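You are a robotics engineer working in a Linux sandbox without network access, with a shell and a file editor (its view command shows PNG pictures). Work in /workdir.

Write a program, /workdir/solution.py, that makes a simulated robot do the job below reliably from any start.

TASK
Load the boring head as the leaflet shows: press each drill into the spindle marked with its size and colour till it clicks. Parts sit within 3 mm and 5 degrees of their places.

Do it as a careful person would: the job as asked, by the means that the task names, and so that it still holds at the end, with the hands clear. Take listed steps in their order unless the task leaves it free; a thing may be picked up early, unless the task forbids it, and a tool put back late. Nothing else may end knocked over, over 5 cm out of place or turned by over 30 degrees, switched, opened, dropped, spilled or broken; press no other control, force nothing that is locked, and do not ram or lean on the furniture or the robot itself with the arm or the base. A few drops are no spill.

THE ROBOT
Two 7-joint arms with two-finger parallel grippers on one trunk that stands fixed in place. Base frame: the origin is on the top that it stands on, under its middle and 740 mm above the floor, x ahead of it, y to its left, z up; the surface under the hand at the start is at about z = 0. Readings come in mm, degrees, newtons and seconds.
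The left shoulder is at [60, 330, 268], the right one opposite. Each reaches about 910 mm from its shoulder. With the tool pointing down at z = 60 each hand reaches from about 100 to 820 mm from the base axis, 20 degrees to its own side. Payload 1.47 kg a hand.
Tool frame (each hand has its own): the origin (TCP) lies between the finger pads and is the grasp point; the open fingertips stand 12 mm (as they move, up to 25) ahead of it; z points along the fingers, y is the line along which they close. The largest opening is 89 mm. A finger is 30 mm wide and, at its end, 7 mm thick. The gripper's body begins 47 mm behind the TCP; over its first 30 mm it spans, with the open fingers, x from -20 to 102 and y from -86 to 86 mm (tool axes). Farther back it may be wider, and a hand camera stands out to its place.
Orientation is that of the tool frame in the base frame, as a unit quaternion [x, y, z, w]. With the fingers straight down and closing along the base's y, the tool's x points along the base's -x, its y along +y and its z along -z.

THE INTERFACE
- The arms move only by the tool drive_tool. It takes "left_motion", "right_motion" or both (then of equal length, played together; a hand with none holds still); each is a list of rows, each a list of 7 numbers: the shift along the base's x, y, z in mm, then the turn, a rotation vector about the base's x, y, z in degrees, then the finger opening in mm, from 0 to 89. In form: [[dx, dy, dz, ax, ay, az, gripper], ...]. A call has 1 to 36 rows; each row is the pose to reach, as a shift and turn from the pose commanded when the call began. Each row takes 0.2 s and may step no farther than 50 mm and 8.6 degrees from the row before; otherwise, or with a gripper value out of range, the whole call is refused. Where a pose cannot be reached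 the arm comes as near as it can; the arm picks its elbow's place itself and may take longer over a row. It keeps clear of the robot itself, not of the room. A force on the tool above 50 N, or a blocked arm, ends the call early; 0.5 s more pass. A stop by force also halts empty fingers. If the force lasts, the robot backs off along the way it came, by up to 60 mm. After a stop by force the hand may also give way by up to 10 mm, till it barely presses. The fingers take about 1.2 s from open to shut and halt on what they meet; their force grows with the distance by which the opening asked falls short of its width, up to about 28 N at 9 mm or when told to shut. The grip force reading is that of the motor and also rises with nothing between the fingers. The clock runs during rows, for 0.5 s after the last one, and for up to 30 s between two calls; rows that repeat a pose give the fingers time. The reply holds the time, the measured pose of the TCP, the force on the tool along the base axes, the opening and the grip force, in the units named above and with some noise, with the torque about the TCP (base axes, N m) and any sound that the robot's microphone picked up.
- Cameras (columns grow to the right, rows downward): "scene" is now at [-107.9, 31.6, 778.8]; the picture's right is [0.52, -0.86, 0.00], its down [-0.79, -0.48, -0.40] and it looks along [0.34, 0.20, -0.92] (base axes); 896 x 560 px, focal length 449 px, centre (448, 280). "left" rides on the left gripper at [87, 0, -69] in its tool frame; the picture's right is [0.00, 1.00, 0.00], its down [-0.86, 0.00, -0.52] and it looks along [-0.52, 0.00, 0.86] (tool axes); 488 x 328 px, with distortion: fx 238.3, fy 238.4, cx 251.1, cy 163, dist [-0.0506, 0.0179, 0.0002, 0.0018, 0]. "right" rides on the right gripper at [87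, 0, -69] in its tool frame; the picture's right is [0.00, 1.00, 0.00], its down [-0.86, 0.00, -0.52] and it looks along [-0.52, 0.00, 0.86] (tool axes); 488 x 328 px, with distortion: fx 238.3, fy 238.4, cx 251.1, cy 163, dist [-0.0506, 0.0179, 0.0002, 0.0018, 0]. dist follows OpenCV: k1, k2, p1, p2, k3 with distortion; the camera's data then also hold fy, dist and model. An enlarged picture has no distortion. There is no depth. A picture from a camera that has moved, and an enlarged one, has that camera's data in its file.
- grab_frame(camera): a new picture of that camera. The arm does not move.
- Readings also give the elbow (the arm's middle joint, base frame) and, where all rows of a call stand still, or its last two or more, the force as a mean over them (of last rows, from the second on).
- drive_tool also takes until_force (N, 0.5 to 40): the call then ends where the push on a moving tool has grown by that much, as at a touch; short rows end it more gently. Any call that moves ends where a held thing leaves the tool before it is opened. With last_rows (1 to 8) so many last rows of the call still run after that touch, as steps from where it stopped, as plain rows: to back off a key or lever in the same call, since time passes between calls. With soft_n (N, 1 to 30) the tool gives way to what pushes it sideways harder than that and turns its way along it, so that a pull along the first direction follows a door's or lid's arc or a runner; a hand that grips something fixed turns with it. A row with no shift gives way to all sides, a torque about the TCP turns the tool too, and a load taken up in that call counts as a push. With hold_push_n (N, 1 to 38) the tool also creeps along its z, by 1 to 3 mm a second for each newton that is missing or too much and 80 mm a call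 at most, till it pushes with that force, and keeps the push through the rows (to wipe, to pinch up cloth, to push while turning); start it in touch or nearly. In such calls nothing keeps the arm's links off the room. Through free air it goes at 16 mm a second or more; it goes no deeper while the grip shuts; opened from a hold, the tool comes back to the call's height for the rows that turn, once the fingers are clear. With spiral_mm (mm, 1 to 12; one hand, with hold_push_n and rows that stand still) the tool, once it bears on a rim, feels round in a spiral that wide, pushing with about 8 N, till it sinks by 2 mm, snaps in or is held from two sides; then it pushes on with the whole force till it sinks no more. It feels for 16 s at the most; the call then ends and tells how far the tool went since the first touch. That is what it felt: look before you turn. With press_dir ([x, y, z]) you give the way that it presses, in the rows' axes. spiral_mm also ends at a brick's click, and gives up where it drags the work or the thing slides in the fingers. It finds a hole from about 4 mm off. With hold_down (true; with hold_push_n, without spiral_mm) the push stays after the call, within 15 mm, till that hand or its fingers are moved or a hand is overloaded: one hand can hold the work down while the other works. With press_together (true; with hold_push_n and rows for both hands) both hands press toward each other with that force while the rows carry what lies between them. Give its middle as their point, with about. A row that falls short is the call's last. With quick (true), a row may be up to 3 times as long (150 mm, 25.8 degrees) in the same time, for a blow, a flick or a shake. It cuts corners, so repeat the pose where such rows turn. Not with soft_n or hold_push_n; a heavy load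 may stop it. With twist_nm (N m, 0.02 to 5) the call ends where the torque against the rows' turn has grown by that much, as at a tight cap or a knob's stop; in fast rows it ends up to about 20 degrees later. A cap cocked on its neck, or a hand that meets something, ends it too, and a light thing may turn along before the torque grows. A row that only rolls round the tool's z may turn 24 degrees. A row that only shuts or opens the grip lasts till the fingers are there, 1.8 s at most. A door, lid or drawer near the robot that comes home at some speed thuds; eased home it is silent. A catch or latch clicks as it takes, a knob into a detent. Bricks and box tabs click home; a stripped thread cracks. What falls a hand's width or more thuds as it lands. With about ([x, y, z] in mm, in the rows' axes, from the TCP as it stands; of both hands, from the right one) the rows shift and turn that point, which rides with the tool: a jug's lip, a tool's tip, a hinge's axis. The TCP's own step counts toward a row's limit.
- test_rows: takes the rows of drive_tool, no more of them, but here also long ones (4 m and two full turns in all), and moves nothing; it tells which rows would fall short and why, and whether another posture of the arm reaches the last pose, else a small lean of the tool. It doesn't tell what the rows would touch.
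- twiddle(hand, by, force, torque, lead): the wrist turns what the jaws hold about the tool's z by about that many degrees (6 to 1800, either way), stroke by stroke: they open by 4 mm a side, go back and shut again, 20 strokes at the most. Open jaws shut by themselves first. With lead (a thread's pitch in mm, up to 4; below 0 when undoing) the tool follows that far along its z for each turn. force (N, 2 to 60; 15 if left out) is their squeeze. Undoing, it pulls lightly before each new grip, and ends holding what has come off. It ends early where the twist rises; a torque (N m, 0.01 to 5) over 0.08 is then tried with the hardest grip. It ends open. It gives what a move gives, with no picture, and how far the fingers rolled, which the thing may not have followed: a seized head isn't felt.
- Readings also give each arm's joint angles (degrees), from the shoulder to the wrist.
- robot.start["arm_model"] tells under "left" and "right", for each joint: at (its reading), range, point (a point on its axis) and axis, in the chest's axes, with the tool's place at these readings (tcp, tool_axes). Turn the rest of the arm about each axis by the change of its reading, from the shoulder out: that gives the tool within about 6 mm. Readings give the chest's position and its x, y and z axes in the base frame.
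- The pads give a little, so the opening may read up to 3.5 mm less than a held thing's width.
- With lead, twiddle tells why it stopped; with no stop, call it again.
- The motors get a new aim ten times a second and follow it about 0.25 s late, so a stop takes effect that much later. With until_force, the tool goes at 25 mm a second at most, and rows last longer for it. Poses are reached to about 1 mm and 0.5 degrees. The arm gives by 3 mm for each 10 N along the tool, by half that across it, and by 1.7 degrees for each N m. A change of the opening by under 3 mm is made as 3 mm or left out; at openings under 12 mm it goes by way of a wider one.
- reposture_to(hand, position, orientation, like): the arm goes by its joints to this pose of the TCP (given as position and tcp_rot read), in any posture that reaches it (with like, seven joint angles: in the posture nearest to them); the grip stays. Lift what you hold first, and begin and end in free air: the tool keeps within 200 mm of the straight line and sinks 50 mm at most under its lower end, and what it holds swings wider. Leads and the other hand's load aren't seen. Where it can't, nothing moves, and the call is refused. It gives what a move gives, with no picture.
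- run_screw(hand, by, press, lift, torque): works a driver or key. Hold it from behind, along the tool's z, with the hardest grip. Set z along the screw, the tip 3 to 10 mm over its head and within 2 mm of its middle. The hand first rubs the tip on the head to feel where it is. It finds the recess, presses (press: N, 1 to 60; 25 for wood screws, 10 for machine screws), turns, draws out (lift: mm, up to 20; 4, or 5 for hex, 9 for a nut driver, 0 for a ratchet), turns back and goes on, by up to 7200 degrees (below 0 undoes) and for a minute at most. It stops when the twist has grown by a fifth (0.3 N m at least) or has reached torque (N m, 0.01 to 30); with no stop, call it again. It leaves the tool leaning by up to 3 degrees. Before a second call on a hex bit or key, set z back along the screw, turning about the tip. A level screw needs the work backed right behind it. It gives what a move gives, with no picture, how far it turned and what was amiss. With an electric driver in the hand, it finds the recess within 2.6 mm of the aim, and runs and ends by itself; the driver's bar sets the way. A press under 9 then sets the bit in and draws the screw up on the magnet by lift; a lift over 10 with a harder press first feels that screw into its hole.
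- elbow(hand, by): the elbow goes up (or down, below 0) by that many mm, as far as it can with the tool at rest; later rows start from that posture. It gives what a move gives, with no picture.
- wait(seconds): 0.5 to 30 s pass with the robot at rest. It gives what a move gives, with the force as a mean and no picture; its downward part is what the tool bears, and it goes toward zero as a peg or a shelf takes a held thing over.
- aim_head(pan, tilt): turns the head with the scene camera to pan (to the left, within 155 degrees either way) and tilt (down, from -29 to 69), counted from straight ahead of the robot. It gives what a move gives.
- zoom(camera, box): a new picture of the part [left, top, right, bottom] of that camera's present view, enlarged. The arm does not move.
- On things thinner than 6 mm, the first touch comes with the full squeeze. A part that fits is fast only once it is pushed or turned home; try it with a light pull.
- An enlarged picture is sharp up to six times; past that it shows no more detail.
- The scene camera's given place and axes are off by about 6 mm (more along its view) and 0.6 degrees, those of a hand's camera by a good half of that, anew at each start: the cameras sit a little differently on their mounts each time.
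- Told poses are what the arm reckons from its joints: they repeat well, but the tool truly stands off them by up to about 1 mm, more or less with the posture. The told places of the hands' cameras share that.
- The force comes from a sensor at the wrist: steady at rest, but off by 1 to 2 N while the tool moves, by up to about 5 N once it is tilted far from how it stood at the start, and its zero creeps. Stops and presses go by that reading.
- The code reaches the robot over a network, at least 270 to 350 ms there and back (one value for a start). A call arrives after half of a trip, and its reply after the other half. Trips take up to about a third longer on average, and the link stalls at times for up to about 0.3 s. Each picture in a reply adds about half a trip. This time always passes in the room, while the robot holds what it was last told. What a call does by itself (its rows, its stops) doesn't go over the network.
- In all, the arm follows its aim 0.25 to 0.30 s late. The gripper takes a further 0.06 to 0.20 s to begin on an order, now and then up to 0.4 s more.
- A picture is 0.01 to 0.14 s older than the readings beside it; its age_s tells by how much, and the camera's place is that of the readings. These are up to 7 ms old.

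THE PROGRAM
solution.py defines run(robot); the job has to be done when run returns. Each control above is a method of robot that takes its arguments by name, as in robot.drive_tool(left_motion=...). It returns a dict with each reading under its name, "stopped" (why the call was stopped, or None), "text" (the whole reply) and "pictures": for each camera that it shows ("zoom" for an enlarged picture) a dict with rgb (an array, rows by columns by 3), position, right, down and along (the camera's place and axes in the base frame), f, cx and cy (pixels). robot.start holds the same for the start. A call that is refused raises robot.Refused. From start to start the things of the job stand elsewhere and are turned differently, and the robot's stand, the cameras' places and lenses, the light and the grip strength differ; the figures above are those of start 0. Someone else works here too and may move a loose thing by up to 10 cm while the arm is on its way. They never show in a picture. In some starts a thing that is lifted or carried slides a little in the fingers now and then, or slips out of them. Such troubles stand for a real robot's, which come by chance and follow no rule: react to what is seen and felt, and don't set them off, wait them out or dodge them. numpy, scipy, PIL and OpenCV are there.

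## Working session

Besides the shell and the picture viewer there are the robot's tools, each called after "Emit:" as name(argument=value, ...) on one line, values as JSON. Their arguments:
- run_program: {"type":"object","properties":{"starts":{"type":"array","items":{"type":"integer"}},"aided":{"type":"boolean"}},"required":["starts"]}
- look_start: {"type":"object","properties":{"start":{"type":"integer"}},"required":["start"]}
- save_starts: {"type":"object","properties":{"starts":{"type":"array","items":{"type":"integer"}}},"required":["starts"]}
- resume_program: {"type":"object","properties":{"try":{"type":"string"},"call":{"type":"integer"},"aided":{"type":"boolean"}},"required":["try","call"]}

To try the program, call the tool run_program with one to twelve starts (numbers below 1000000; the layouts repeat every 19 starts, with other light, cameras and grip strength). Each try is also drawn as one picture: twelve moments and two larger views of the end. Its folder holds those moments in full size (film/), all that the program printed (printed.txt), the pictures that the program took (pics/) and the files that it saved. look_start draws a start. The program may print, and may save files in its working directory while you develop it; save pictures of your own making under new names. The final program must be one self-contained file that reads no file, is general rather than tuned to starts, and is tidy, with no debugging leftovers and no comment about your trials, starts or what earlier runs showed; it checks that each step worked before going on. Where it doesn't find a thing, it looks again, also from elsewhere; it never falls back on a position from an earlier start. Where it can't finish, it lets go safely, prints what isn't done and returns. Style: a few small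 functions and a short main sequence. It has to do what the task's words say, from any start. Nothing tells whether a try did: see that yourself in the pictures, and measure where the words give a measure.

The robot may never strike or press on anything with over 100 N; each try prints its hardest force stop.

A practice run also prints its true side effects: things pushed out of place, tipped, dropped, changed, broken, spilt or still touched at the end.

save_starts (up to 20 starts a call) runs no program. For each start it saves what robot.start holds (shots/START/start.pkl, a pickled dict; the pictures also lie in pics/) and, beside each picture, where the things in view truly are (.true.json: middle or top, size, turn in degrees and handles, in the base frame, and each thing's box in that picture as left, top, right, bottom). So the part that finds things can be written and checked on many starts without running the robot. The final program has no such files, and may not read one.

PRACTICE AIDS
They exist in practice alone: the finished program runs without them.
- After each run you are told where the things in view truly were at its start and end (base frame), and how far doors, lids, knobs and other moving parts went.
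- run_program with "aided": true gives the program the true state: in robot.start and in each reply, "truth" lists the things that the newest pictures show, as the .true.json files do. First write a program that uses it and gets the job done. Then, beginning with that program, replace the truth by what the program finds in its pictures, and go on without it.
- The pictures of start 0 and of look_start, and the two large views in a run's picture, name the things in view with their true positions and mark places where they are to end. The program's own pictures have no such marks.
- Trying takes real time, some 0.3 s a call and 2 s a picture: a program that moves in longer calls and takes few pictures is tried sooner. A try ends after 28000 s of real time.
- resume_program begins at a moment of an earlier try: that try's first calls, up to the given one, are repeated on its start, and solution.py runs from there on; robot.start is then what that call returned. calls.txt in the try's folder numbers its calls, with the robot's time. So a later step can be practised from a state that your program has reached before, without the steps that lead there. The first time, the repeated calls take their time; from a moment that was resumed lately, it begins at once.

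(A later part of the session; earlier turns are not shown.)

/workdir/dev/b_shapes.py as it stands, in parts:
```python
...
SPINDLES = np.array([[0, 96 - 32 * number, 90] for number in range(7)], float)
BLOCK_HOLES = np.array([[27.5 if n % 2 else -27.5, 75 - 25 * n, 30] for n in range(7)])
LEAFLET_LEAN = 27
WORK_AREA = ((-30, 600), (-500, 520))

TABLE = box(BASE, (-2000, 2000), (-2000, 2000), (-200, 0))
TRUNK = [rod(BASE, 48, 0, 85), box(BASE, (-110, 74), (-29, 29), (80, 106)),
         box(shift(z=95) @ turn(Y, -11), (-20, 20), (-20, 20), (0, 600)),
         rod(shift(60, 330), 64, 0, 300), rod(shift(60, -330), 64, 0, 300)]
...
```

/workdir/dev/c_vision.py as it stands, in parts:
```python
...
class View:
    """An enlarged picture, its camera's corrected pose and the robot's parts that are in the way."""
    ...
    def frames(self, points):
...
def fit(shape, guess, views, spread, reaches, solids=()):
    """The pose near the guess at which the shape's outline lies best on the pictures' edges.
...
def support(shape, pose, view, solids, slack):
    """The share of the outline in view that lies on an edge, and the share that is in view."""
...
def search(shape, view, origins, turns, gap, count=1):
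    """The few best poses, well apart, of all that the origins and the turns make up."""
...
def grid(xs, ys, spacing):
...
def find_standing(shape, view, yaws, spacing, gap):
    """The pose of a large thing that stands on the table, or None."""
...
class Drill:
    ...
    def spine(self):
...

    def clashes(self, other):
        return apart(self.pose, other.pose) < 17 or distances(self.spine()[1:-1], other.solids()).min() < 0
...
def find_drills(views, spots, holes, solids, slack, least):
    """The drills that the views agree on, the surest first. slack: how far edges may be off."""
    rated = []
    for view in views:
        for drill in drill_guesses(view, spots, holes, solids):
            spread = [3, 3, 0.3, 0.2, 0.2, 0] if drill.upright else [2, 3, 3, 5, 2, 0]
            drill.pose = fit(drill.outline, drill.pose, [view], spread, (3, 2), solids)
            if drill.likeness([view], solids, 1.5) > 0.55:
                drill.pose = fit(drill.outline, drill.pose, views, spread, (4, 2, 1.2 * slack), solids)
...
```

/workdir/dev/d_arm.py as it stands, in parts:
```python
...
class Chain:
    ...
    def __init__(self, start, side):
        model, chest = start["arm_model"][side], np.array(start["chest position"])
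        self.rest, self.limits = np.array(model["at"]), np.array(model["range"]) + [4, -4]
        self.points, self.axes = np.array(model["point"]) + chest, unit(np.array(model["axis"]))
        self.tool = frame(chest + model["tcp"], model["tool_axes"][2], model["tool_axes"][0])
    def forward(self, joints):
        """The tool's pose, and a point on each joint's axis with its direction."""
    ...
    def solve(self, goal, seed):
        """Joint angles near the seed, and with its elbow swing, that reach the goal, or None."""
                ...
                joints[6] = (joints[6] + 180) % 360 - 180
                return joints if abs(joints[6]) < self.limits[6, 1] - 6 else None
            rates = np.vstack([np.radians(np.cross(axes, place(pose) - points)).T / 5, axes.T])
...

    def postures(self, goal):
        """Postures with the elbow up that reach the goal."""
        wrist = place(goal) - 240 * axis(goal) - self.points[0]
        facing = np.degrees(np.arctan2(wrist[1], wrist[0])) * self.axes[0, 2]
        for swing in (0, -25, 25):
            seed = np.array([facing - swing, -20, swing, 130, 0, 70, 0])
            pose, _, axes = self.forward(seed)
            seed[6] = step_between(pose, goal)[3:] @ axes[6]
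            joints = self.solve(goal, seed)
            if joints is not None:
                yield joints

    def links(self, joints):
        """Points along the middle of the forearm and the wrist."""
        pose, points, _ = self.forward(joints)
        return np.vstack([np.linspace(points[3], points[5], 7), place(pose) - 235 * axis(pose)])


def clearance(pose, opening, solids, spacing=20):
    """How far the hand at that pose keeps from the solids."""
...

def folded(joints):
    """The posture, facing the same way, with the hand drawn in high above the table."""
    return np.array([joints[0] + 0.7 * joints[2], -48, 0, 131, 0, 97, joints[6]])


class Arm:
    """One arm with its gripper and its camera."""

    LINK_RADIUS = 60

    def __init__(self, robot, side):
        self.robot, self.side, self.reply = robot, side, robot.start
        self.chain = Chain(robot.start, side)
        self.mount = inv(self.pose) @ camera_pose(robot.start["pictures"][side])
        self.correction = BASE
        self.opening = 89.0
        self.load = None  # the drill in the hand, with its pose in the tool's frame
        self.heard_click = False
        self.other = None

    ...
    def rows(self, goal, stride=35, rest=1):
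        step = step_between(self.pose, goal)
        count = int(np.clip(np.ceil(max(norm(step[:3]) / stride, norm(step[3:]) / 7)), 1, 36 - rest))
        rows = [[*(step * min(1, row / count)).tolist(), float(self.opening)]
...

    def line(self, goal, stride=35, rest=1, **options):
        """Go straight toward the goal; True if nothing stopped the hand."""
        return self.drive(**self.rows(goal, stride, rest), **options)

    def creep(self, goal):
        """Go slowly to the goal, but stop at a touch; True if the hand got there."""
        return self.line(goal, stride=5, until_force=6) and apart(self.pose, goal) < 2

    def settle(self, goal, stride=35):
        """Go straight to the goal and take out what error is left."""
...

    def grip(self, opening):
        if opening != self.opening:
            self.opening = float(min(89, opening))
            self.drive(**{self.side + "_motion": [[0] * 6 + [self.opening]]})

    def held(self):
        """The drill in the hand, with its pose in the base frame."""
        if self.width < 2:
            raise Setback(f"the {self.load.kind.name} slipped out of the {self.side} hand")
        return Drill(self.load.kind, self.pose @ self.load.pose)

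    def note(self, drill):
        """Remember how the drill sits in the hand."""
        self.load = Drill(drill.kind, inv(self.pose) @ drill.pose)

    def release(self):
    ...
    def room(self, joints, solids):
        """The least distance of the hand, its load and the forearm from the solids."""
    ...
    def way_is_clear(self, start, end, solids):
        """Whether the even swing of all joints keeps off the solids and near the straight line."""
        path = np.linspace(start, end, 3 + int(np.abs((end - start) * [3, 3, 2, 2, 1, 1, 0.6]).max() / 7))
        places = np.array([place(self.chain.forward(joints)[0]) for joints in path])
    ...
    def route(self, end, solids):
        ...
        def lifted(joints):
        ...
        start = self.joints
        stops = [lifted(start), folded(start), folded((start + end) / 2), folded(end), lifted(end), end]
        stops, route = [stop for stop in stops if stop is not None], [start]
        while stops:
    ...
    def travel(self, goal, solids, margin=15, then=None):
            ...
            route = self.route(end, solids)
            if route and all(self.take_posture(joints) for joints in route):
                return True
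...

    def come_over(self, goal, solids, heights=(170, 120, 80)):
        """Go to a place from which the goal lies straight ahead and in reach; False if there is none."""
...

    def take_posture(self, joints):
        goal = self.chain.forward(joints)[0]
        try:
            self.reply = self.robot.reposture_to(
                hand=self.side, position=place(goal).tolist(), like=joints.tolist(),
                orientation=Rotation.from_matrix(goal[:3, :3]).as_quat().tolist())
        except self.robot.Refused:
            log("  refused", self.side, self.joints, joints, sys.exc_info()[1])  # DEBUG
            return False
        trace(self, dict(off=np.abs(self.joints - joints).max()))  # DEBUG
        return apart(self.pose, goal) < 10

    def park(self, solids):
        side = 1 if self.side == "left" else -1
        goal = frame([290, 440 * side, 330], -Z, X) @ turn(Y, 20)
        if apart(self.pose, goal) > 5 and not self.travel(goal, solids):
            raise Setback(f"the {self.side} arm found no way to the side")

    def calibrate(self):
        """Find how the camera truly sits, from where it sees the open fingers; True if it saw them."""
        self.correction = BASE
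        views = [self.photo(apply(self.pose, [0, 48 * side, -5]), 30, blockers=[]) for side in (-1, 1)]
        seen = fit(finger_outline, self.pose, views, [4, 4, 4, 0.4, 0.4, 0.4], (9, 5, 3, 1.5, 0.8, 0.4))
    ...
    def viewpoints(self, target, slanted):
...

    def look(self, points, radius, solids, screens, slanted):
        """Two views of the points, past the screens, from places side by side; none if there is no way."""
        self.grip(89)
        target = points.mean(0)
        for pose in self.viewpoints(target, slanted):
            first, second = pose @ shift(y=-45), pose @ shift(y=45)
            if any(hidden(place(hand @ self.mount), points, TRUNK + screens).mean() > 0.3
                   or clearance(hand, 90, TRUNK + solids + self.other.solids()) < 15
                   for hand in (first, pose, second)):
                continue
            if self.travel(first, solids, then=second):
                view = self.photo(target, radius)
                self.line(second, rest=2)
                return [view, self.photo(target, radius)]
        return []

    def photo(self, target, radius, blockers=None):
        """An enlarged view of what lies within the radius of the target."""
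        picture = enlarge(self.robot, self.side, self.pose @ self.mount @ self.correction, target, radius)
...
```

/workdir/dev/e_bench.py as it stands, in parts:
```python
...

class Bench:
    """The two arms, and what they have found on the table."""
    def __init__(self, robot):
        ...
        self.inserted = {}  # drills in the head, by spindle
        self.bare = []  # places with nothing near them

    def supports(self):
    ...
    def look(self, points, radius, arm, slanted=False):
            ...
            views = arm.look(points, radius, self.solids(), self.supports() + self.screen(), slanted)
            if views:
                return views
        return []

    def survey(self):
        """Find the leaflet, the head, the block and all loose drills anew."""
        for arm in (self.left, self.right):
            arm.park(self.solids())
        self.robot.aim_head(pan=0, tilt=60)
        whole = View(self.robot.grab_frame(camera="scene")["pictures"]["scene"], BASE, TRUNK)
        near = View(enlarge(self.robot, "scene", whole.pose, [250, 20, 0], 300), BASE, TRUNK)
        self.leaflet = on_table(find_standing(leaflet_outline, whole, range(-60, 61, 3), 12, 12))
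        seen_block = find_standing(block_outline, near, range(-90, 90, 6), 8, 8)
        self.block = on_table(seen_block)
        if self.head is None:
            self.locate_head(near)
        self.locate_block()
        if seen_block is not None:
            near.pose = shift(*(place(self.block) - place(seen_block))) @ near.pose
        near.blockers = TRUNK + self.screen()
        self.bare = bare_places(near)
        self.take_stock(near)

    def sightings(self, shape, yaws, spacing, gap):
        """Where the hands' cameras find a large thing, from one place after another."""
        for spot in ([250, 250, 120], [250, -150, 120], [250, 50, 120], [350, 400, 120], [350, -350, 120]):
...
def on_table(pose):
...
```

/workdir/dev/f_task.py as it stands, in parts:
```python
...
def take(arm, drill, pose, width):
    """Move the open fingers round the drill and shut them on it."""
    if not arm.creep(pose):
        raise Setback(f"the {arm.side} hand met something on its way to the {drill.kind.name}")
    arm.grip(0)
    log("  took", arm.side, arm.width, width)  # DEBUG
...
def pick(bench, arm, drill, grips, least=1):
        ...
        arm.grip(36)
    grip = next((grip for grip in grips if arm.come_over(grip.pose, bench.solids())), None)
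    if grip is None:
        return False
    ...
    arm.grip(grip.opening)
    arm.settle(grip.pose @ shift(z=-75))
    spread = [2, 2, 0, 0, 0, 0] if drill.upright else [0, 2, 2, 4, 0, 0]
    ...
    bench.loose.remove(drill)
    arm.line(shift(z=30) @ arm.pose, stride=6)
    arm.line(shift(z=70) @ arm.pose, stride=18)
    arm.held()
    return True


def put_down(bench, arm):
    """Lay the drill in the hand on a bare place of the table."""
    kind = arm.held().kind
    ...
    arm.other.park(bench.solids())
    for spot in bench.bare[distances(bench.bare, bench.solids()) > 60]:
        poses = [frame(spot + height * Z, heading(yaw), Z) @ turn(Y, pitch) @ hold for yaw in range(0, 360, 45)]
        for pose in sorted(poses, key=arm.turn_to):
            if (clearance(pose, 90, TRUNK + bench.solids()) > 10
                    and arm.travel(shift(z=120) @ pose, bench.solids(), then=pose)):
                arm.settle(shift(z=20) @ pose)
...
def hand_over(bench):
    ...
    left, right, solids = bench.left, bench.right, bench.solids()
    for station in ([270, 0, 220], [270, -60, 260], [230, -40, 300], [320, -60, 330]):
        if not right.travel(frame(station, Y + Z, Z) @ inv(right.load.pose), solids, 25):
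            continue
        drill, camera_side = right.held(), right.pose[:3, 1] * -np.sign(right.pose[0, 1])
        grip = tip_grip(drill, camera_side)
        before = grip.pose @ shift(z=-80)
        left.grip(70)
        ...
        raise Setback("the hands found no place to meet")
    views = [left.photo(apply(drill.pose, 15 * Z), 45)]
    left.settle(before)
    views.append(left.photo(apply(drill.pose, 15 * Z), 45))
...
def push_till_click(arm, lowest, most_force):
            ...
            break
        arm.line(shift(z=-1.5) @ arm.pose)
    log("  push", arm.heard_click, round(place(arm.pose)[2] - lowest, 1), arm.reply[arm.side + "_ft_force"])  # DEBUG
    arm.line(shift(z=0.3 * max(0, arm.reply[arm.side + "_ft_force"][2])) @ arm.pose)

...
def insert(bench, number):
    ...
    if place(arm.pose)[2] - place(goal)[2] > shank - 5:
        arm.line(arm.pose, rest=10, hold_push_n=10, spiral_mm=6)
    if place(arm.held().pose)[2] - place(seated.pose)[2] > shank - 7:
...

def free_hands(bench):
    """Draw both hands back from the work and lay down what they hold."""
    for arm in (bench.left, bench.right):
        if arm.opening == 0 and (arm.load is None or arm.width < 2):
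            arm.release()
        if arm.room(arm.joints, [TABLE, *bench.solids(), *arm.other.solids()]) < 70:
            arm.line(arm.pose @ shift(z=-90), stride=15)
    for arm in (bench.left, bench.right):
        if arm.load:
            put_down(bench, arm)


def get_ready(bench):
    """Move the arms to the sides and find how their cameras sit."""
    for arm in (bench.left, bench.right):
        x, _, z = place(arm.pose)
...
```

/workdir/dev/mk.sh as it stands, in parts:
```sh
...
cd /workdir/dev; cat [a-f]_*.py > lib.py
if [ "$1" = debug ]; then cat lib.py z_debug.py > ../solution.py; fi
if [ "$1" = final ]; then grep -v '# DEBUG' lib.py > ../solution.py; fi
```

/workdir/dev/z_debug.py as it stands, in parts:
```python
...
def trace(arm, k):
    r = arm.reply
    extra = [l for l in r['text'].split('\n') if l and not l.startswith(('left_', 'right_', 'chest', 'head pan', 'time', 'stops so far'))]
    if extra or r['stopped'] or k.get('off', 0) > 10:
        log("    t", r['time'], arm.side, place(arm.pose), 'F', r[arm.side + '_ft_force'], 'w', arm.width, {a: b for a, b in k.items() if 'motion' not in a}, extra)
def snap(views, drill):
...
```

View /workdir/dev/s.png

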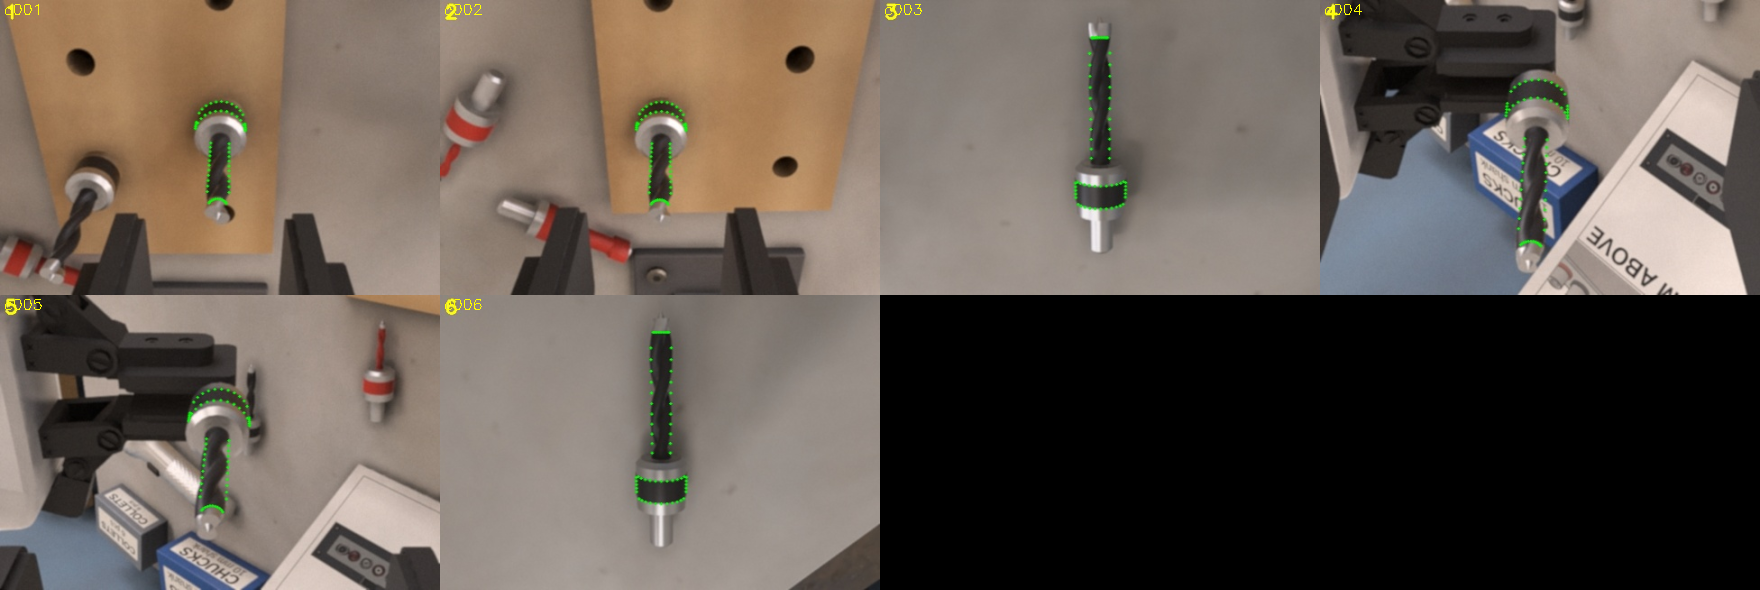

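```bash
cd /workdir/dev; cat > t7.py <<'E'
from t6 import *
b=world(38); ch=b.left.chain
print([(q4,round(norm(np.subtract(*ch.forward(np.array([0,0,0,q4,0,0,0.]))[1][[0,5]])))) for q4 in (0,30,150,160,170,177,181)])
print(sorted(set(tuple(place(A[n]['head'])[:2].astype(int).tolist()) for n in A)))
rng=np.random.default_rng(0)
G=[frame([*P],-Z,-Y) for P in ((220,386,112),(220,386,230),(220,322,112),(220,322,230),(170,236,112),(170,236,230),(198,16,60),(198,16,200))]+[frame([270,15,236],-Y-Z,-X),frame([290,440,330],-Z,X)@turn(Y,20)]
for g in G:
    o=[]
    for sw in range(-60,61,20):
        S=[]
        for k in range(14):
            seed=np.array([rng.uniform(-90,90),rng.uniform(-60,30),sw,130,rng.choice([-1,1])*rng.uniform(90,170),rng.uniform(-80,-10),rng.uniform(-170,170)]); q=ch.solve(g,seed)
            if q is not None and not any(abs(q-s).max()<5 for s in S): S.append(q)
        o+=[(q.round().astype(int).tolist(),ch.forward(q)[1][3].round().astype(int).tolist()) for q in S if q[5]<0]
    print(place(g))
    for x in o: print('   ',x)
E
python3 t7.py | cut -c1-200
```

```text
[(0, 636), (30, 648), (150, 293), (160, 243), (170, 191), (177, 155), (181, 134)]
[(170, 140), (220, 140), (220, 190), (220, 240), (220, 290), (220, 340), (270, 190), (270, 240), (270, 340), (320, 140), (320, 240)]
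[220. 386. 112.]
    ([75, -66, -60, 165, 124, -74, 152], [39, 591, 409])
    ([35, -26, -40, 158, 156, -45, 105], [1, 411, 548])
    ([6, -19, -20, 156, 170, -42, 85], [11, 353, 561])
    ([-45, -19, 20, 157, -170, -42, 57], [36, 281, 561])
    ([-73, -26, 40, 158, -156, -45, 37], [65, 230, 548])
    ([-114, -66, 60, 165, -125, -74, -10], [205, 114, 413])
[220. 386. 230.]
    ([59, -52, -40, 148, 149, -79, 129], [-18, 526, 479])
    ([13, -33, -20, 145, 168, -67, 91], [-49, 374, 542])
    ([-52, -33, 20, 145, -168, -67, 51], [2, 228, 542])
    ([-98, -53, 40, 148, -149, -79, 12], [122, 128, 478])
[220. 322. 112.]
    ([59, -30, -40, 160, 154, -47, 131], [31, 443, 542])
    ([29, -22, -20, 158, 169, -43, 109], [14, 376, 559])
    ([-24, -22, 20, 158, -169, -43, 77], [10, 288, 559])
    ([-53, -30, 40, 160, -154, -47, 54], [20, 220, 542])
    ([-97, -77, 60, 168, -122, -83, 3], [138, 58, 360])
[220. 322. 230.]
    ([91, -61, -40, 151, 146, -85, 163], [98, 567, 444])
    ([37, -35, -20, 146, 168, -68, 115], [-32, 421, 536])
    ([-31, -35, 20, 146, -168, -68, 71], [-40, 248, 536])
    ([-88, -64, 40, 151, -145, -87, 20], [86, 84, 434])
[170. 236. 112.]
    ([69, -26, -20, 161, 168, -44, 150], [47, 414, 553])
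    ([12, -26, 20, 161, -168, -44, 111], [-25, 330, 553])
    ([-20, -37, 40, 164, -150, -50, 84], [-62, 250, 528])
[170. 236. 230.]
    ([78, -39, -20, 149, 167, -70, 157], [46, 478, 526])
    ([3, -39, 20, 149, -167, -70, 104], [-88, 321, 526])
[198.  16.  60.]
    ([113, 31, -60, 126, -141, -45, 117], [35, 154, 507])
    ([98, 23, -40, 124, -157, -40, 133], [71, 174, 522])
    ([83, 20, -20, 123, -169, -39, 145], [97, 187, 526])
    ([20, 30, 60, 126, 141, -45, -165], [206, 230, 507])
[198.  16. 200.]
    ([119, 11, -60, 114, -169, -60, 144], [59, 235, 550])
[270.  15. 236.]
    ([117, -42, -60, 136, 160, -30, 66], [181, 468, 502])
    ([93, -21, -60, 138, -143, -33, 3], [110, 407, 551])
    ([67, -13, -40, 141, -126, -40, -14], [81, 367, 563])
    ([45, -10, -20, 142, -121, -44, -19], [69, 346, 565])
    ([23, -10, 0, 143, -117, -47, -22], [61, 330, 566])
    ([2, -11, 20, 143, -114, -50, -25], [53, 312, 565])
    ([-20, -14, 40, 144, -110, -55, -28], [43, 288, 562])
    ([-44, -23, 60, 145, -103, -65, -32], [25, 233, 548])
[290. 440. 330.]
    ([-39, -29, 0, 126, -166, -67, 137], [-13, 270, 551])
    ([-75, -32, 20, 128, -151, -73, 117], [48, 214, 542])
```

```bash
cd /workdir/dev; python3 - <<'E'
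from ed import *
f='d_arm.py'
fn(f,'postures','''
    def postures(self, goal):
        """Postures with the elbow up that reach the goal; near the shoulder the wrist has to turn over."""
        wrist = place(goal) - 240 * axis(goal) - self.points[0]
        facing = np.degrees(np.arctan2(wrist[1], wrist[0])) * self.axes[0, 2]
        usual, turned_over = product((0, -25, 25), [0], [70]), product((0, -35, 35), (-150, 150), [-50])
        for swing, roll, bend in chain(usual, turned_over):
            seed = np.array([facing - swing, -20, swing, 130, roll, bend, 0])
            pose, _, axes = self.forward(seed)
            seed[6] = step_between(pose, goal)[3:] @ axes[6]
            joints = self.solve(goal, seed)
            if joints is not None:
                yield joints
''')
sub(f,'''np.array(model["range"]) + [4, -4]''','''np.array(model["range"])
        self.limits += np.outer([5, 25, 5, 5, 12, 6, 12], [1, -1])''')
sub(f,'self.limits[6, 1] - 6 else','self.limits[6, 1] else')
fn(f,'links','''
    def links(self, joints):
        """Points along the middle of the arm, from above the shoulder to the wrist."""
        pose, points, _ = self.forward(joints)
        return np.vstack([np.linspace(points[1], points[3], 5)[2:4], np.linspace(points[3], points[5], 7),
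                          place(pose) - 235 * axis(pose)])
''')
fn(f,'folded','''
def folded(joints):
    """The posture, facing the same way, with the hand drawn in high above the table."""
    wrist = [0, 97] if joints[5] > 0 else [160 * np.sign(joints[4]), -85]
    return np.array([joints[0] + 0.7 * joints[2], -48, 0, 131, *wrist, joints[6]])


def straightened(joints):
    """The folded posture with a straight wrist, in which the wrist can turn over."""
    return folded(joints) * [1, 1, 1, 1, 1, 0, 1]


def effort(start, end):
    """About how far the arm has to swing between two postures."""
    return np.abs((end - start) * [3, 3, 2, 2, 1.5, 1.5, 0.7]).max()
''')
sub(f,'3 + int(np.abs((end - start) * [3, 3, 2, 2, 1, 1, 0.6]).max() / 7))','3 + int(effort(start, end) / 7))')
sub(f,'''        stops = [lifted(start), folded(start), folded((start + end) / 2), folded(end), lifted(end), end]
''','''        via = folded if folded(start)[4] == folded(end)[4] else straightened
        stops = [lifted(start), folded(start), *np.linspace(via(start), via(end), 4), folded(end), lifted(end), end]
''')
fn(f,'travel','''
    def travel(self, goal, solids, margin=15, then=None, turn_over=True):
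        """Go round the solids to the goal, in a posture from which `then` is in reach; False if no way."""
        solids = [TABLE, *TRUNK, *solids, *self.other.solids()]
        for end in sorted(self.chain.postures(goal), key=lambda end: effort(self.joints, end) + abs(end[4]) / 2):
            if self.room(end, solids) < margin or not (turn_over or folded(end)[4] == folded(self.joints)[4]):
                continue
            if then is not None and self.chain.solve(then, end) is None:
                continue
            route = self.route(end, solids)
            if route and all(self.take_posture(joints) for joints in route):
                log("    go", self.side, self.reply["time"], place(self.pose), len(route), self.joints.round().astype(int))  # DEBUG
                return True
        return False
''')
fn(f,'come_over','''
    def come_over(self, goal, solids, heights=(150, 110, 80), turn_over=True):
        """Go to a place from which the goal lies straight ahead and in reach; False if there is none."""
        if not any(self.travel(goal @ shift(z=-height), solids, 8, goal, turn_over) for height in heights):
            return False
        verdict = self.robot.test_rows(**self.rows(goal))["text"]
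        if "every row is in reach" not in verdict: log("  TEST", verdict[:400])  # DEBUG
        return "every row is in reach" in verdict
''')
fn(f,'take_posture','''
    def take_posture(self, joints):
        goal, start = self.chain.forward(joints)[0], self.joints
        try:
            self.reply = self.robot.reposture_to(
                hand=self.side, position=place(goal).tolist(), like=joints.tolist(),
                orientation=Rotation.from_matrix(goal[:3, :3]).as_quat().tolist())
        except self.robot.Refused:
            log("  REFUSED", self.side, self.joints, joints, place(goal), sys.exc_info()[1])  # DEBUG
            return False
        trace(self, dict(off=np.abs(self.joints - joints).max()))  # DEBUG
        self.trail.append(start)
        return self.arrive(goal)
''')
fn(f,'park','''
    def park(self, solids):
        """Go to the arm's own side; where no way leads there, first go back the way it came."""
        goal = frame([290, 440 if self.side == "left" else -440, 330], -Z, X) @ turn(Y, 20)
        way_back = self.trail[-12:]
        while apart(self.pose, goal) > 5 and not self.travel(goal, solids):
            log("  BACKTRACK", self.side)  # DEBUG
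            if not (way_back and self.take_posture(way_back.pop())):
                raise Setback(f"the {self.side} arm found no way to the side")
''')
sub(f,'step = step_between(self.pose, goal)\n        count','step = step_between(self.aim, goal)\n        count')
fn(f,'drive','''
    def arrive(self, goal):
        """Keep track of the pose that the arm is told to hold; True if that is the goal."""
        there = self.reply["stopped"] is None and "out of reach" not in self.reply["text"]
        self.aim = goal if there else self.pose
        return there
''')
fn(f,'line','''
    def line(self, goal, stride=35, rest=1, **options):
        """Go straight toward the goal; True if nothing stopped the hand."""
        self.reply = self.robot.drive_tool(**self.rows(goal, stride, rest), **options)
        self.heard_click |= bool(re.search(r"heard:.*(snap|click)", self.reply["text"]))
        trace(self, dict(options, err=round(apart(self.pose, goal), 1)))  # DEBUG
        return self.arrive(self.pose if "hold_push_n" in options else goal)
''')
fn(f,'creep','')
fn(f,'settle','''
    def move(self, goal, stride=35, **options):
        """Go straight to the goal, with nothing in the way."""
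        if not self.line(goal, stride, **options) or apart(self.pose, goal) > 3:
            raise Setback(f"the {self.side} hand was stopped on its way")
''')
fn(f,'grip','''
    def grip(self, opening):
        if opening != self.opening:
            self.opening = min(89, opening)
            self.line(self.aim, rest=0)
''')
fn(f,'held','''
    def held(self):
        """The drill in the hand, with its pose in the base frame."""
        if abs(self.width - self.load_width) > 2:
            raise Setback(f"the {self.load.kind.name} slipped in the {self.side} hand")
        return Drill(self.load.kind, self.pose @ self.load.pose)
''')
sub(f,'self.load = Drill(drill.kind, inv(self.pose) @ drill.pose)','self.load, self.load_width = Drill(drill.kind, inv(self.pose) @ drill.pose), self.width')
sub(f,'''        self.heard_click = False
''','''        self.load_width = 0
        self.aim = self.pose  # the pose that rows count from
        self.trail = []  # the postures that it came by
        self.heard_click = False
''')
fn(f,'look','''
    def look(self, points, radius, solids, screens, slanted):
        """Two views of the points, past the screens, from places side by side; none if there is no way."""
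        self.grip(89)
        target = points.mean(0)
        for turn_over, pose in product((False, True), self.viewpoints(target, slanted)):
            first, second = pose @ shift(y=-45), pose @ shift(y=45)
            if any(hidden(place(hand @ self.mount), points, TRUNK + screens).mean() > 0.3
                   or clearance(hand, 90, solids) < 15 or clearance(hand, 90, TRUNK + self.other.solids()) < 30
                   for hand in (first, pose, second)):
                continue
            if self.travel(first, solids, then=second, turn_over=turn_over):
                view = self.photo(target, radius)
                self.line(second)
                if apart(self.pose, first) > 45:
                    return [view, self.photo(target, radius)]
        return []
''')
f='e_bench.py'
fn(f,'survey','''
    def survey(self):
        """Find the leaflet, the head, the block and all loose drills anew."""
        for arm in (self.left, self.right):
            arm.park(self.solids())
        self.robot.aim_head(pan=0, tilt=60)
        whole = View(self.robot.grab_frame(camera="scene")["pictures"]["scene"], self.correction, TRUNK)
        scene = View(enlarge(self.robot, "scene", whole.pose, [250, 20, 0], 300), self.correction, TRUNK)
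        self.leaflet = on_table(find_standing(leaflet_outline, whole, range(-60, 61, 3), 12, 12))
        scene.blockers = TRUNK + self.screen()
        seen_block = find_standing(block_outline, scene, range(-90, 90, 6), 8, 8)
        if self.block is None or seen_block is None or norm(step_between(self.block, seen_block)[[0, 1, 5]]) > 2:
            self.block = on_table(seen_block)
            self.locate_head(scene)
            self.locate_block(scene)
            if seen_block is not None:
                amendment = inv(scene.pose) @ shift(*(place(self.block) - place(seen_block))) @ scene.pose
                self.correction, scene.pose = self.correction @ amendment, scene.pose @ amendment
        self.bare = bare_places(scene)
        self.take_stock(scene)
''')
fn(f,'sightings','''
    def overviews(self, scene):
        """The scene camera's view, then wide views by the hands' cameras from one place after another."""
        yield [scene]
        for x, y in OVERLOOKS:
            views = self.look(np.array([[x, y, 110]]), 300, self.left if y > 100 else self.right)
            if views:
                yield views
''')
fn(f,'locate_head','''
    def locate_head(self, scene):
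        """Find the head, and measure its bores with the hand that is to fill them."""
        if self.head is not None:
            return
        for wide, *_ in self.overviews(scene):
            self.head = on_table(find_standing(head_outline, wide, range(-30, 31, 3), 5, 3.5))
            views = [] if self.head is None else self.look(apply(self.head, SPINDLES + 5 * Z), 125, self.left)
            if views:
                rough = fit(head_outline, self.head, views, [10, 10, 0, 0, 0, 2], (14, 7, 3))
                self.head = fit(bore_outline, rough, views, [5, 5, 0.5, 0, 0, 1], (4, 2, 1))
                log("head", place(self.head), yaw(self.head), [support(bore_outline, self.head, v, [], 0.7) for v in views])  # DEBUG
                if min(support(bore_outline, self.head, view, [], 0.7)[0] for view in views) > 0.9:
                    return
        self.head = self.block = None
        raise Setback("the boring head was not found")
''')
fn(f,'locate_block','''
    def locate_block(self, scene):
        for wide, *_ in self.overviews(scene):
            self.block = on_table(find_standing(block_outline, wide, range(-90, 90, 6), 8, 8))
            views = [] if self.block is None else self.look(apply(self.block, BLOCK_HOLES + 5 * Z), 125, self.right)
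            if views:
                self.block = fit(block_outline, self.block, views, [10, 10, 0, 0, 0, 3], (16, 8, 4, 2, 1))
                log("block", place(self.block), yaw(self.block), [support(block_outline, self.block, v, [], 1.5) for v in views])  # DEBUG
                if min(support(block_outline, self.block, view, [], 1.5)[0] for view in views) > 0.55:
                    return
        self.block = None
        raise Setback("the drill block was not found")
''')
fn(f,'take_stock','''
    def take_stock(self, scene):
        """Look closely at whatever newly seems a drill in the overviews, till none is missing."""
        known, self.loose = self.loose, []
        holes, spots = apply(self.block, BLOCK_HOLES), grid(*WORK_AREA, 3)
        for views in self.overviews(scene):
            sightings = find_drills(views, spots, holes, self.supports(), 1.2, 0.55)
            log("wide", [(d.kind.name[:9], round(d.score, 2), place(d.pose).round().tolist()) for d in sightings])  # DEBUG
            self.loose += [drill for drill in known if any(map(drill.matches, sightings))
                           and not any(map(drill.clashes, self.loose))]
            for sighting in sightings:
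                if self.missing() and not any(map(sighting.clashes, [*self.loose, *self.inserted.values()])):
                    self.inspect(sighting)
            if not self.missing():
                return
''')
fn(f,'inspect','''
    def inspect(self, sighting):
        """Add the drills that a close look at the sighting's place shows whole."""
        points = sighting.spine() + 12 * Z
        views = self.look(points, 90, self.left if points[0, 1] > 220 else self.right, sighting.upright)
        spots = grid((-150, 150), (-150, 150), 2.5) + points.mean(0) * [1, 1, 0]
        for drill in find_drills(views, spots, apply(self.block, BLOCK_HOLES), self.supports(), 0.6, 0.7):
            log("  seen", drill.kind.name, round(drill.score, 2), drill.spine().mean(0), axis(drill.pose), all(view.frames(drill.spine()).all() for view in views))  # DEBUG
            if all(view.frames(drill.spine()).all() for view in views):
                self.loose = [other for other in self.loose if not drill.clashes(other)] + [drill]
''')
sub(f,'''        self.bare = []  # places with nothing near them
''','''        self.bare = np.zeros((0, 3))  # places with nothing near them
        self.correction = BASE  # of the scene camera's given pose
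''')
sub(f,'''class Bench:''','''OVERLOOKS = ((200, -330), (380, -80), (130, -30), (380, 250), (170, 470), (100, 170), (30, -170), (60, -500),
             (420, -420))


class Bench:''')
sub(f,'''            if views:
                return views
        return []''','''            for view in views:
                view.blockers += self.screen()
            if views:
                return views
        return []''')
sub('b_shapes.py','WORK_AREA = ((-30, 600), (-500, 520))','WORK_AREA = ((-80, 620), (-620, 620))')
sub('c_vision.py','''    def clashes(self''','''    def matches(self, other):
        return self.kind is other.kind and norm(self.spine() - other.spine(), axis=1).max() < 8

    def clashes(self''')
f='f_task.py'
sub(f,'.settle(','.move(',0)
sub(f,'''    if not arm.creep(pose):
        raise Setback(f"the {arm.side} hand met something on its way to the {drill.kind.name}")
''','''    arm.move(pose, stride=5, until_force=6)
''')
sub(f,'''    grip = next((grip for grip in grips if arm.come_over(grip.pose, bench.solids())), None)
''','''    grip = next((grip for turn_over, grip in product((False, True), grips[:60])
                 if arm.come_over(grip.pose, bench.solids(), turn_over=turn_over)), None)
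''')
sub(f,'''    arm.line(shift(z=30) @ arm.pose, stride=6)
    arm.line(shift(z=70) @ arm.pose, stride=18)
    arm.held()
''','''    for rise, stride in ((30, 6), (50, 15)):
        arm.line(shift(z=rise) @ arm.aim, stride)
        arm.held()
''')
sub(f,'''                arm.move(shift(z=20) @ pose)
                arm.line(shift(z=-3) @ pose, stride=1.5, until_force=4)''','''                arm.move(shift(z=doubt) @ pose)
                arm.line(shift(z=-3) @ pose, stride=2, until_force=4)''')
sub(f,'''def put_down(bench, arm):
    """Lay the drill in the hand on a bare place of the table."""''','''def put_down(bench, arm, doubt=20):
    """Lay the drill in the hand on a bare place of the table, feeling for it from `doubt` mm above."""''')
sub(f,'''    for spot in bench.bare[distances(bench.bare, bench.solids()) > 60]:
''','''    spots = bench.bare[distances(bench.bare, bench.solids()) > 60][:40]
    for turn_over, spot in product((False, True), sorted(spots, key=lambda spot: norm(spot - place(arm.pose)))):
''')
sub(f,'arm.travel(shift(z=120) @ pose, bench.solids(), then=pose)','arm.travel(shift(z=110) @ pose, bench.solids(), then=pose, turn_over=turn_over)')
sub(f,'([270, 0, 220], [270, -60, 260], [230, -40, 300], [320, -60, 330])','([290, -70, 160], [270, 0, 220], [270, -60, 260], [230, -40, 300], [320, -60, 330])')
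sub(f,'''    views = [left.photo(apply(drill.pose, 15 * Z), 45)]
''','''    right.held()
    views = [left.photo(apply(drill.pose, 15 * Z), 45)]
''')
sub(f,'arm.line(shift(z=-1.5) @ arm.pose)','arm.line(shift(z=-1.5) @ arm.aim)')
sub(f,'''[2])) @ arm.pose)''','''[2])) @ arm.aim)''')
sub(f,'arm.line(arm.pose, rest=10','arm.line(arm.aim, rest=10')
fn(f,'free_hands','''
def free_hands(bench):
    """Draw both hands back from the work and lay down what they hold."""
    for arm in (bench.left, bench.right):
        if arm.opening == 0:
            arm.line(arm.aim, rest=5)
            if arm.load is None or arm.width < 2:
                arm.release()
        if arm.room(arm.joints, [TABLE, *bench.solids(), *arm.other.solids()]) < 70:
            arm.line(arm.pose @ shift(z=-90), stride=15)
    for arm in (bench.left, bench.right):
        if arm.load:
            arm.load_width = arm.width
            put_down(bench, arm, doubt=60)
''')
f='z_debug.py'
sub(f,"'stops so far'))]","'stops so far')) and 'joints allow' not in l]")
sub(f,"k.get('off', 0) > 10:","k.get('off', 0) > 10 or k.get('err', 0) > 2:")
sub(f,"if 'motion' not in a}, extra)","if 'motion' not in a}, 'STOP' if r['stopped'] else '', [e.split('; the commanded')[0][:200] for e in extra])")
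E
./mk.sh debug; python3 -c "import lib"
```

```text
(no output)
```

Emit:
run_program(starts=[57,58,65,70])

```text
start 57: the program crashed; ended at 2 s after 1 calls; force stops 0; side effects: none; picture: runs/014_start57/film.png
truly, at the start (base frame, mm): thick drill middle [198.0, 16.0, 55.0], turned -89.0 degrees; thin drill middle [346.0, 58.0, 10.0], turned -125.0 degrees; thin drill middle [171.0, -115.0, 10.0], turned -79.0 degrees; thin drill middle [331.0, -63.0, 10.0], turned 4.0 degrees; thick drill middle [253.0, 42.0, 55.0], turned -89.0 degrees; cam borer middle [305.0, 119.0, 10.0], turned 76.0 degrees; hinge borer middle [107.0, -73.0, 13.0], turned 14.0 degrees; boring head leaflet middle [513.0, 134.0, 133.0], turned -93.0 degrees; torch middle [490.0, -280.0, 22.0], turned -110.0 degrees; drill block middle [226.0, -9.0, 15.0], turned -89.0 degrees; chuck box middle [610.0, -210.0, 25.0], turned -86.0 degrees; stop pin box middle [610.0, 530.0, 23.0], turned -95.0 degrees
truly, at the end (base frame, mm): thick drill middle [198.0, 16.0, 55.0], turned -89.0 degrees; thin drill middle [346.0, 58.0, 10.0], turned -125.0 degrees; thin drill middle [171.0, -115.0, 10.0], turned -79.0 degrees; thin drill middle [331.0, -63.0, 10.0], turned 4.0 degrees; thick drill middle [253.0, 42.0, 55.0], turned -89.0 degrees; cam borer middle [305.0, 119.0, 10.0], turned 76.0 degrees; hinge borer middle [107.0, -73.0, 13.0], turned 14.0 degrees; boring head leaflet middle [513.0, 134.0, 133.0], turned -93.0 degrees; torch middle [490.0, -280.0, 22.0], turned -110.0 degrees; drill block middle [226.0, -9.0, 15.0], turned -89.0 degrees; chuck box middle [610.0, -210.0, 25.0], turned -86.0 degrees
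Traceback (most recent call last):
  File "solution.py", line 1235, in run
    get_ready(bench)
    ~~~~~~~~~^^^^^^^
  File "solution.py", line 1204, in get_ready
    arm.line(shift(min(0, 350 - x), 0, 380 - z) @ arm.pose)
    ~~~~~~~~^^^^^^^^^^^^^^^^^^^^^^^^^^^^^^^^^^^^^^^^^^^^^^^
  File "solution.py", line 631, in line
    self.heard_click |= bool(re.search(r"heard:.*(snap|click)", self.reply["text"]))
                             ^^
NameError: name 're' is not defined. Did you forget to import 're'?

start 58: the program crashed; ended at 2 s after 1 calls; force stops 0; side effects: none; picture: runs/014_start58/film.png
truly, at the start (base frame, mm): thick drill middle [211.0, -96.0, 55.0], turned -76.0 degrees; thin drill middle [340.0, -195.0, 10.0], turned -145.0 degrees; thin drill middle [188.0, 40.0, 18.0], turned 4.0 degrees; thin drill middle [217.0, -250.0, 10.0], turned -9.0 degrees; thick drill middle [258.0, -58.0, 55.0], turned -76.0 degrees; cam borer middle [121.0, 4.0, 10.0], turned 95.0 degrees; hinge borer middle [147.0, -150.0, 13.0], turned 95.0 degrees; boring head leaflet middle [547.0, 121.0, 133.0], turned -88.0 degrees; drill block middle [244.0, -114.0, 15.0], turned -76.0 degrees; torch middle [490.0, -380.0, 22.0], turned -110.0 degrees; chuck box middle [610.0, -310.0, 25.0], turned -86.0 degrees
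truly, at the end (base frame, mm): thick drill middle [211.0, -96.0, 55.0], turned -76.0 degrees; thin drill middle [340.0, -195.0, 10.0], turned -145.0 degrees; thin drill middle [188.0, 40.0, 18.0], turned 4.0 degrees; thin drill middle [217.0, -250.0, 10.0], turned -9.0 degrees; thick drill middle [258.0, -58.0, 55.0], turned -76.0 degrees; cam borer middle [121.0, 4.0, 10.0], turned 95.0 degrees; hinge borer middle [147.0, -150.0, 13.0], turned 95.0 degrees; boring head leaflet middle [547.0, 121.0, 133.0], turned -88.0 degrees; drill block middle [244.0, -114.0, 15.0], turned -76.0 degrees; torch middle [490.0, -380.0, 22.0], turned -110.0 degrees; chuck box middle [610.0, -310.0, 25.0], turned -86.0 degrees
Traceback (most recent call last):
  File "solution.py", line 1235, in run
    get_ready(bench)
    ~~~~~~~~~^^^^^^^
  File "solution.py", line 1204, in get_ready
    arm.line(shift(min(0, 350 - x), 0, 380 - z) @ arm.pose)
    ~~~~~~~~^^^^^^^^^^^^^^^^^^^^^^^^^^^^^^^^^^^^^^^^^^^^^^^
  File "solution.py", line 631, in line
    self.heard_click |= bool(re.search(r"heard:.*(snap|click)", self.reply["text"]))
                             ^^
NameError: name 're' is not defined. Did you forget to import 're'?

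start 65: the program crashed; ended at 2 s after 1 calls; force stops 0; side effects: none; picture: runs/014_start65/film.png
truly, at the start (base frame, mm): thick drill middle [292.0, -125.0, 55.0], turned -90.0 degrees; thin drill middle [195.0, -188.0, 10.0], turned -175.0 degrees; thin drill middle [197.0, -80.0, 10.0], turned -35.0 degrees; thin drill middle [329.0, -35.0, 10.0], turned -97.0 degrees; thick drill middle [347.0, -100.0, 55.0], turned -90.0 degrees; cam borer middle [240.0, -138.0, 10.0], turned 133.0 degrees; hinge borer middle [392.0, -82.0, 13.0], turned 164.0 degrees; boring head leaflet middle [581.0, -42.0, 133.0], turned -83.0 degrees; drill block middle [320.0, -150.0, 15.0], turned -90.0 degrees; torch middle [590.0, -430.0, 22.0], turned -110.0 degrees; chuck box middle [710.0, -360.0, 25.0], turned -86.0 degrees
truly, at the end (base frame, mm): thick drill middle [292.0, -125.0, 55.0], turned -90.0 degrees; thin drill middle [195.0, -188.0, 10.0], turned -175.0 degrees; thin drill middle [197.0, -80.0, 10.0], turned -35.0 degrees; thin drill middle [329.0, -35.0, 10.0], turned -97.0 degrees; thick drill middle [347.0, -100.0, 55.0], turned -90.0 degrees; cam borer middle [240.0, -138.0, 10.0], turned 133.0 degrees; hinge borer middle [392.0, -82.0, 13.0], turned 164.0 degrees; drill block middle [320.0, -150.0, 15.0], turned -90.0 degrees; boring head leaflet middle [581.0, -42.0, 133.0], turned -83.0 degrees; torch middle [590.0, -430.0, 22.0], turned -110.0 degrees; chuck box middle [710.0, -360.0, 25.0], turned -86.0 degrees
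Traceback (most recent call last):
  File "solution.py", line 1235, in run
    get_ready(bench)
    ~~~~~~~~~^^^^^^^
  File "solution.py", line 1204, in get_ready
    arm.line(shift(min(0, 350 - x), 0, 380 - z) @ arm.pose)
    ~~~~~~~~^^^^^^^^^^^^^^^^^^^^^^^^^^^^^^^^^^^^^^^^^^^^^^^
  File "solution.py", line 631, in line
    self.heard_click |= bool(re.search(r"heard:.*(snap|click)", self.reply["text"]))
                             ^^
NameError: name 're' is not defined. Did you forget to import 're'?

start 70: the program crashed; ended at 2 s after 1 calls; force stops 0; side effects: none; picture: runs/014_start70/film.png
truly, at the start (base frame, mm): thick drill middle [142.0, -125.0, 55.0], turned -90.0 degrees; thin drill middle [142.0, -225.0, 47.0], turned 125.0 degrees; thin drill middle [252.0, -127.0, 10.0], turned 58.0 degrees; thin drill middle [115.0, -31.0, 10.0], turned 167.0 degrees; thick drill middle [197.0, -100.0, 55.0], turned -90.0 degrees; cam borer middle [186.0, -290.0, 10.0], turned -24.0 degrees; hinge borer middle [35.0, -179.0, 13.0], turned 32.0 degrees; boring head leaflet middle [482.0, 26.0, 133.0], turned -87.0 degrees; torch middle [440.0, -430.0, 22.0], turned -110.0 degrees; collet box middle [560.0, -510.0, 20.0], turned -97.0 degrees; chuck box middle [560.0, -360.0, 25.0], turned -86.0 degrees; drill block middle [170.0, -150.0, 15.0], turned -90.0 degrees; duct tape middle [540.0, -770.0, 24.0], turned -90.0 degrees
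truly, at the end (base frame, mm): thick drill middle [142.0, -125.0, 55.0], turned -90.0 degrees; thin drill middle [142.0, -225.0, 47.0], turned 125.0 degrees; thin drill middle [252.0, -127.0, 10.0], turned 58.0 degrees; thin drill middle [115.0, -31.0, 10.0], turned 167.0 degrees; thick drill middle [197.0, -100.0, 55.0], turned -90.0 degrees; cam borer middle [186.0, -290.0, 10.0], turned -24.0 degrees; hinge borer middle [35.0, -179.0, 13.0], turned 32.0 degrees; boring head leaflet middle [482.0, 26.0, 133.0], turned -87.0 degrees; torch middle [440.0, -430.0, 22.0], turned -110.0 degrees; collet box middle [560.0, -510.0, 20.0], turned -97.0 degrees; chuck box middle [560.0, -360.0, 25.0], turned -86.0 degrees; drill block middle [170.0, -150.0, 15.0], turned -90.0 degrees; duct tape middle [540.0, -770.0, 24.0], turned -90.0 degrees
Traceback (most recent call last):
  File "solution.py", line 1235, in run
    get_ready(bench)
    ~~~~~~~~~^^^^^^^
  File "solution.py", line 1204, in get_ready
    arm.line(shift(min(0, 350 - x), 0, 380 - z) @ arm.pose)
    ~~~~~~~~^^^^^^^^^^^^^^^^^^^^^^^^^^^^^^^^^^^^^^^^^^^^^^^
  File "solution.py", line 631, in line
    self.heard_click |= bool(re.search(r"heard:.*(snap|click)", self.reply["text"]))
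                             ^^
NameError: name 're' is not defined. Did you forget to import 're'?
```

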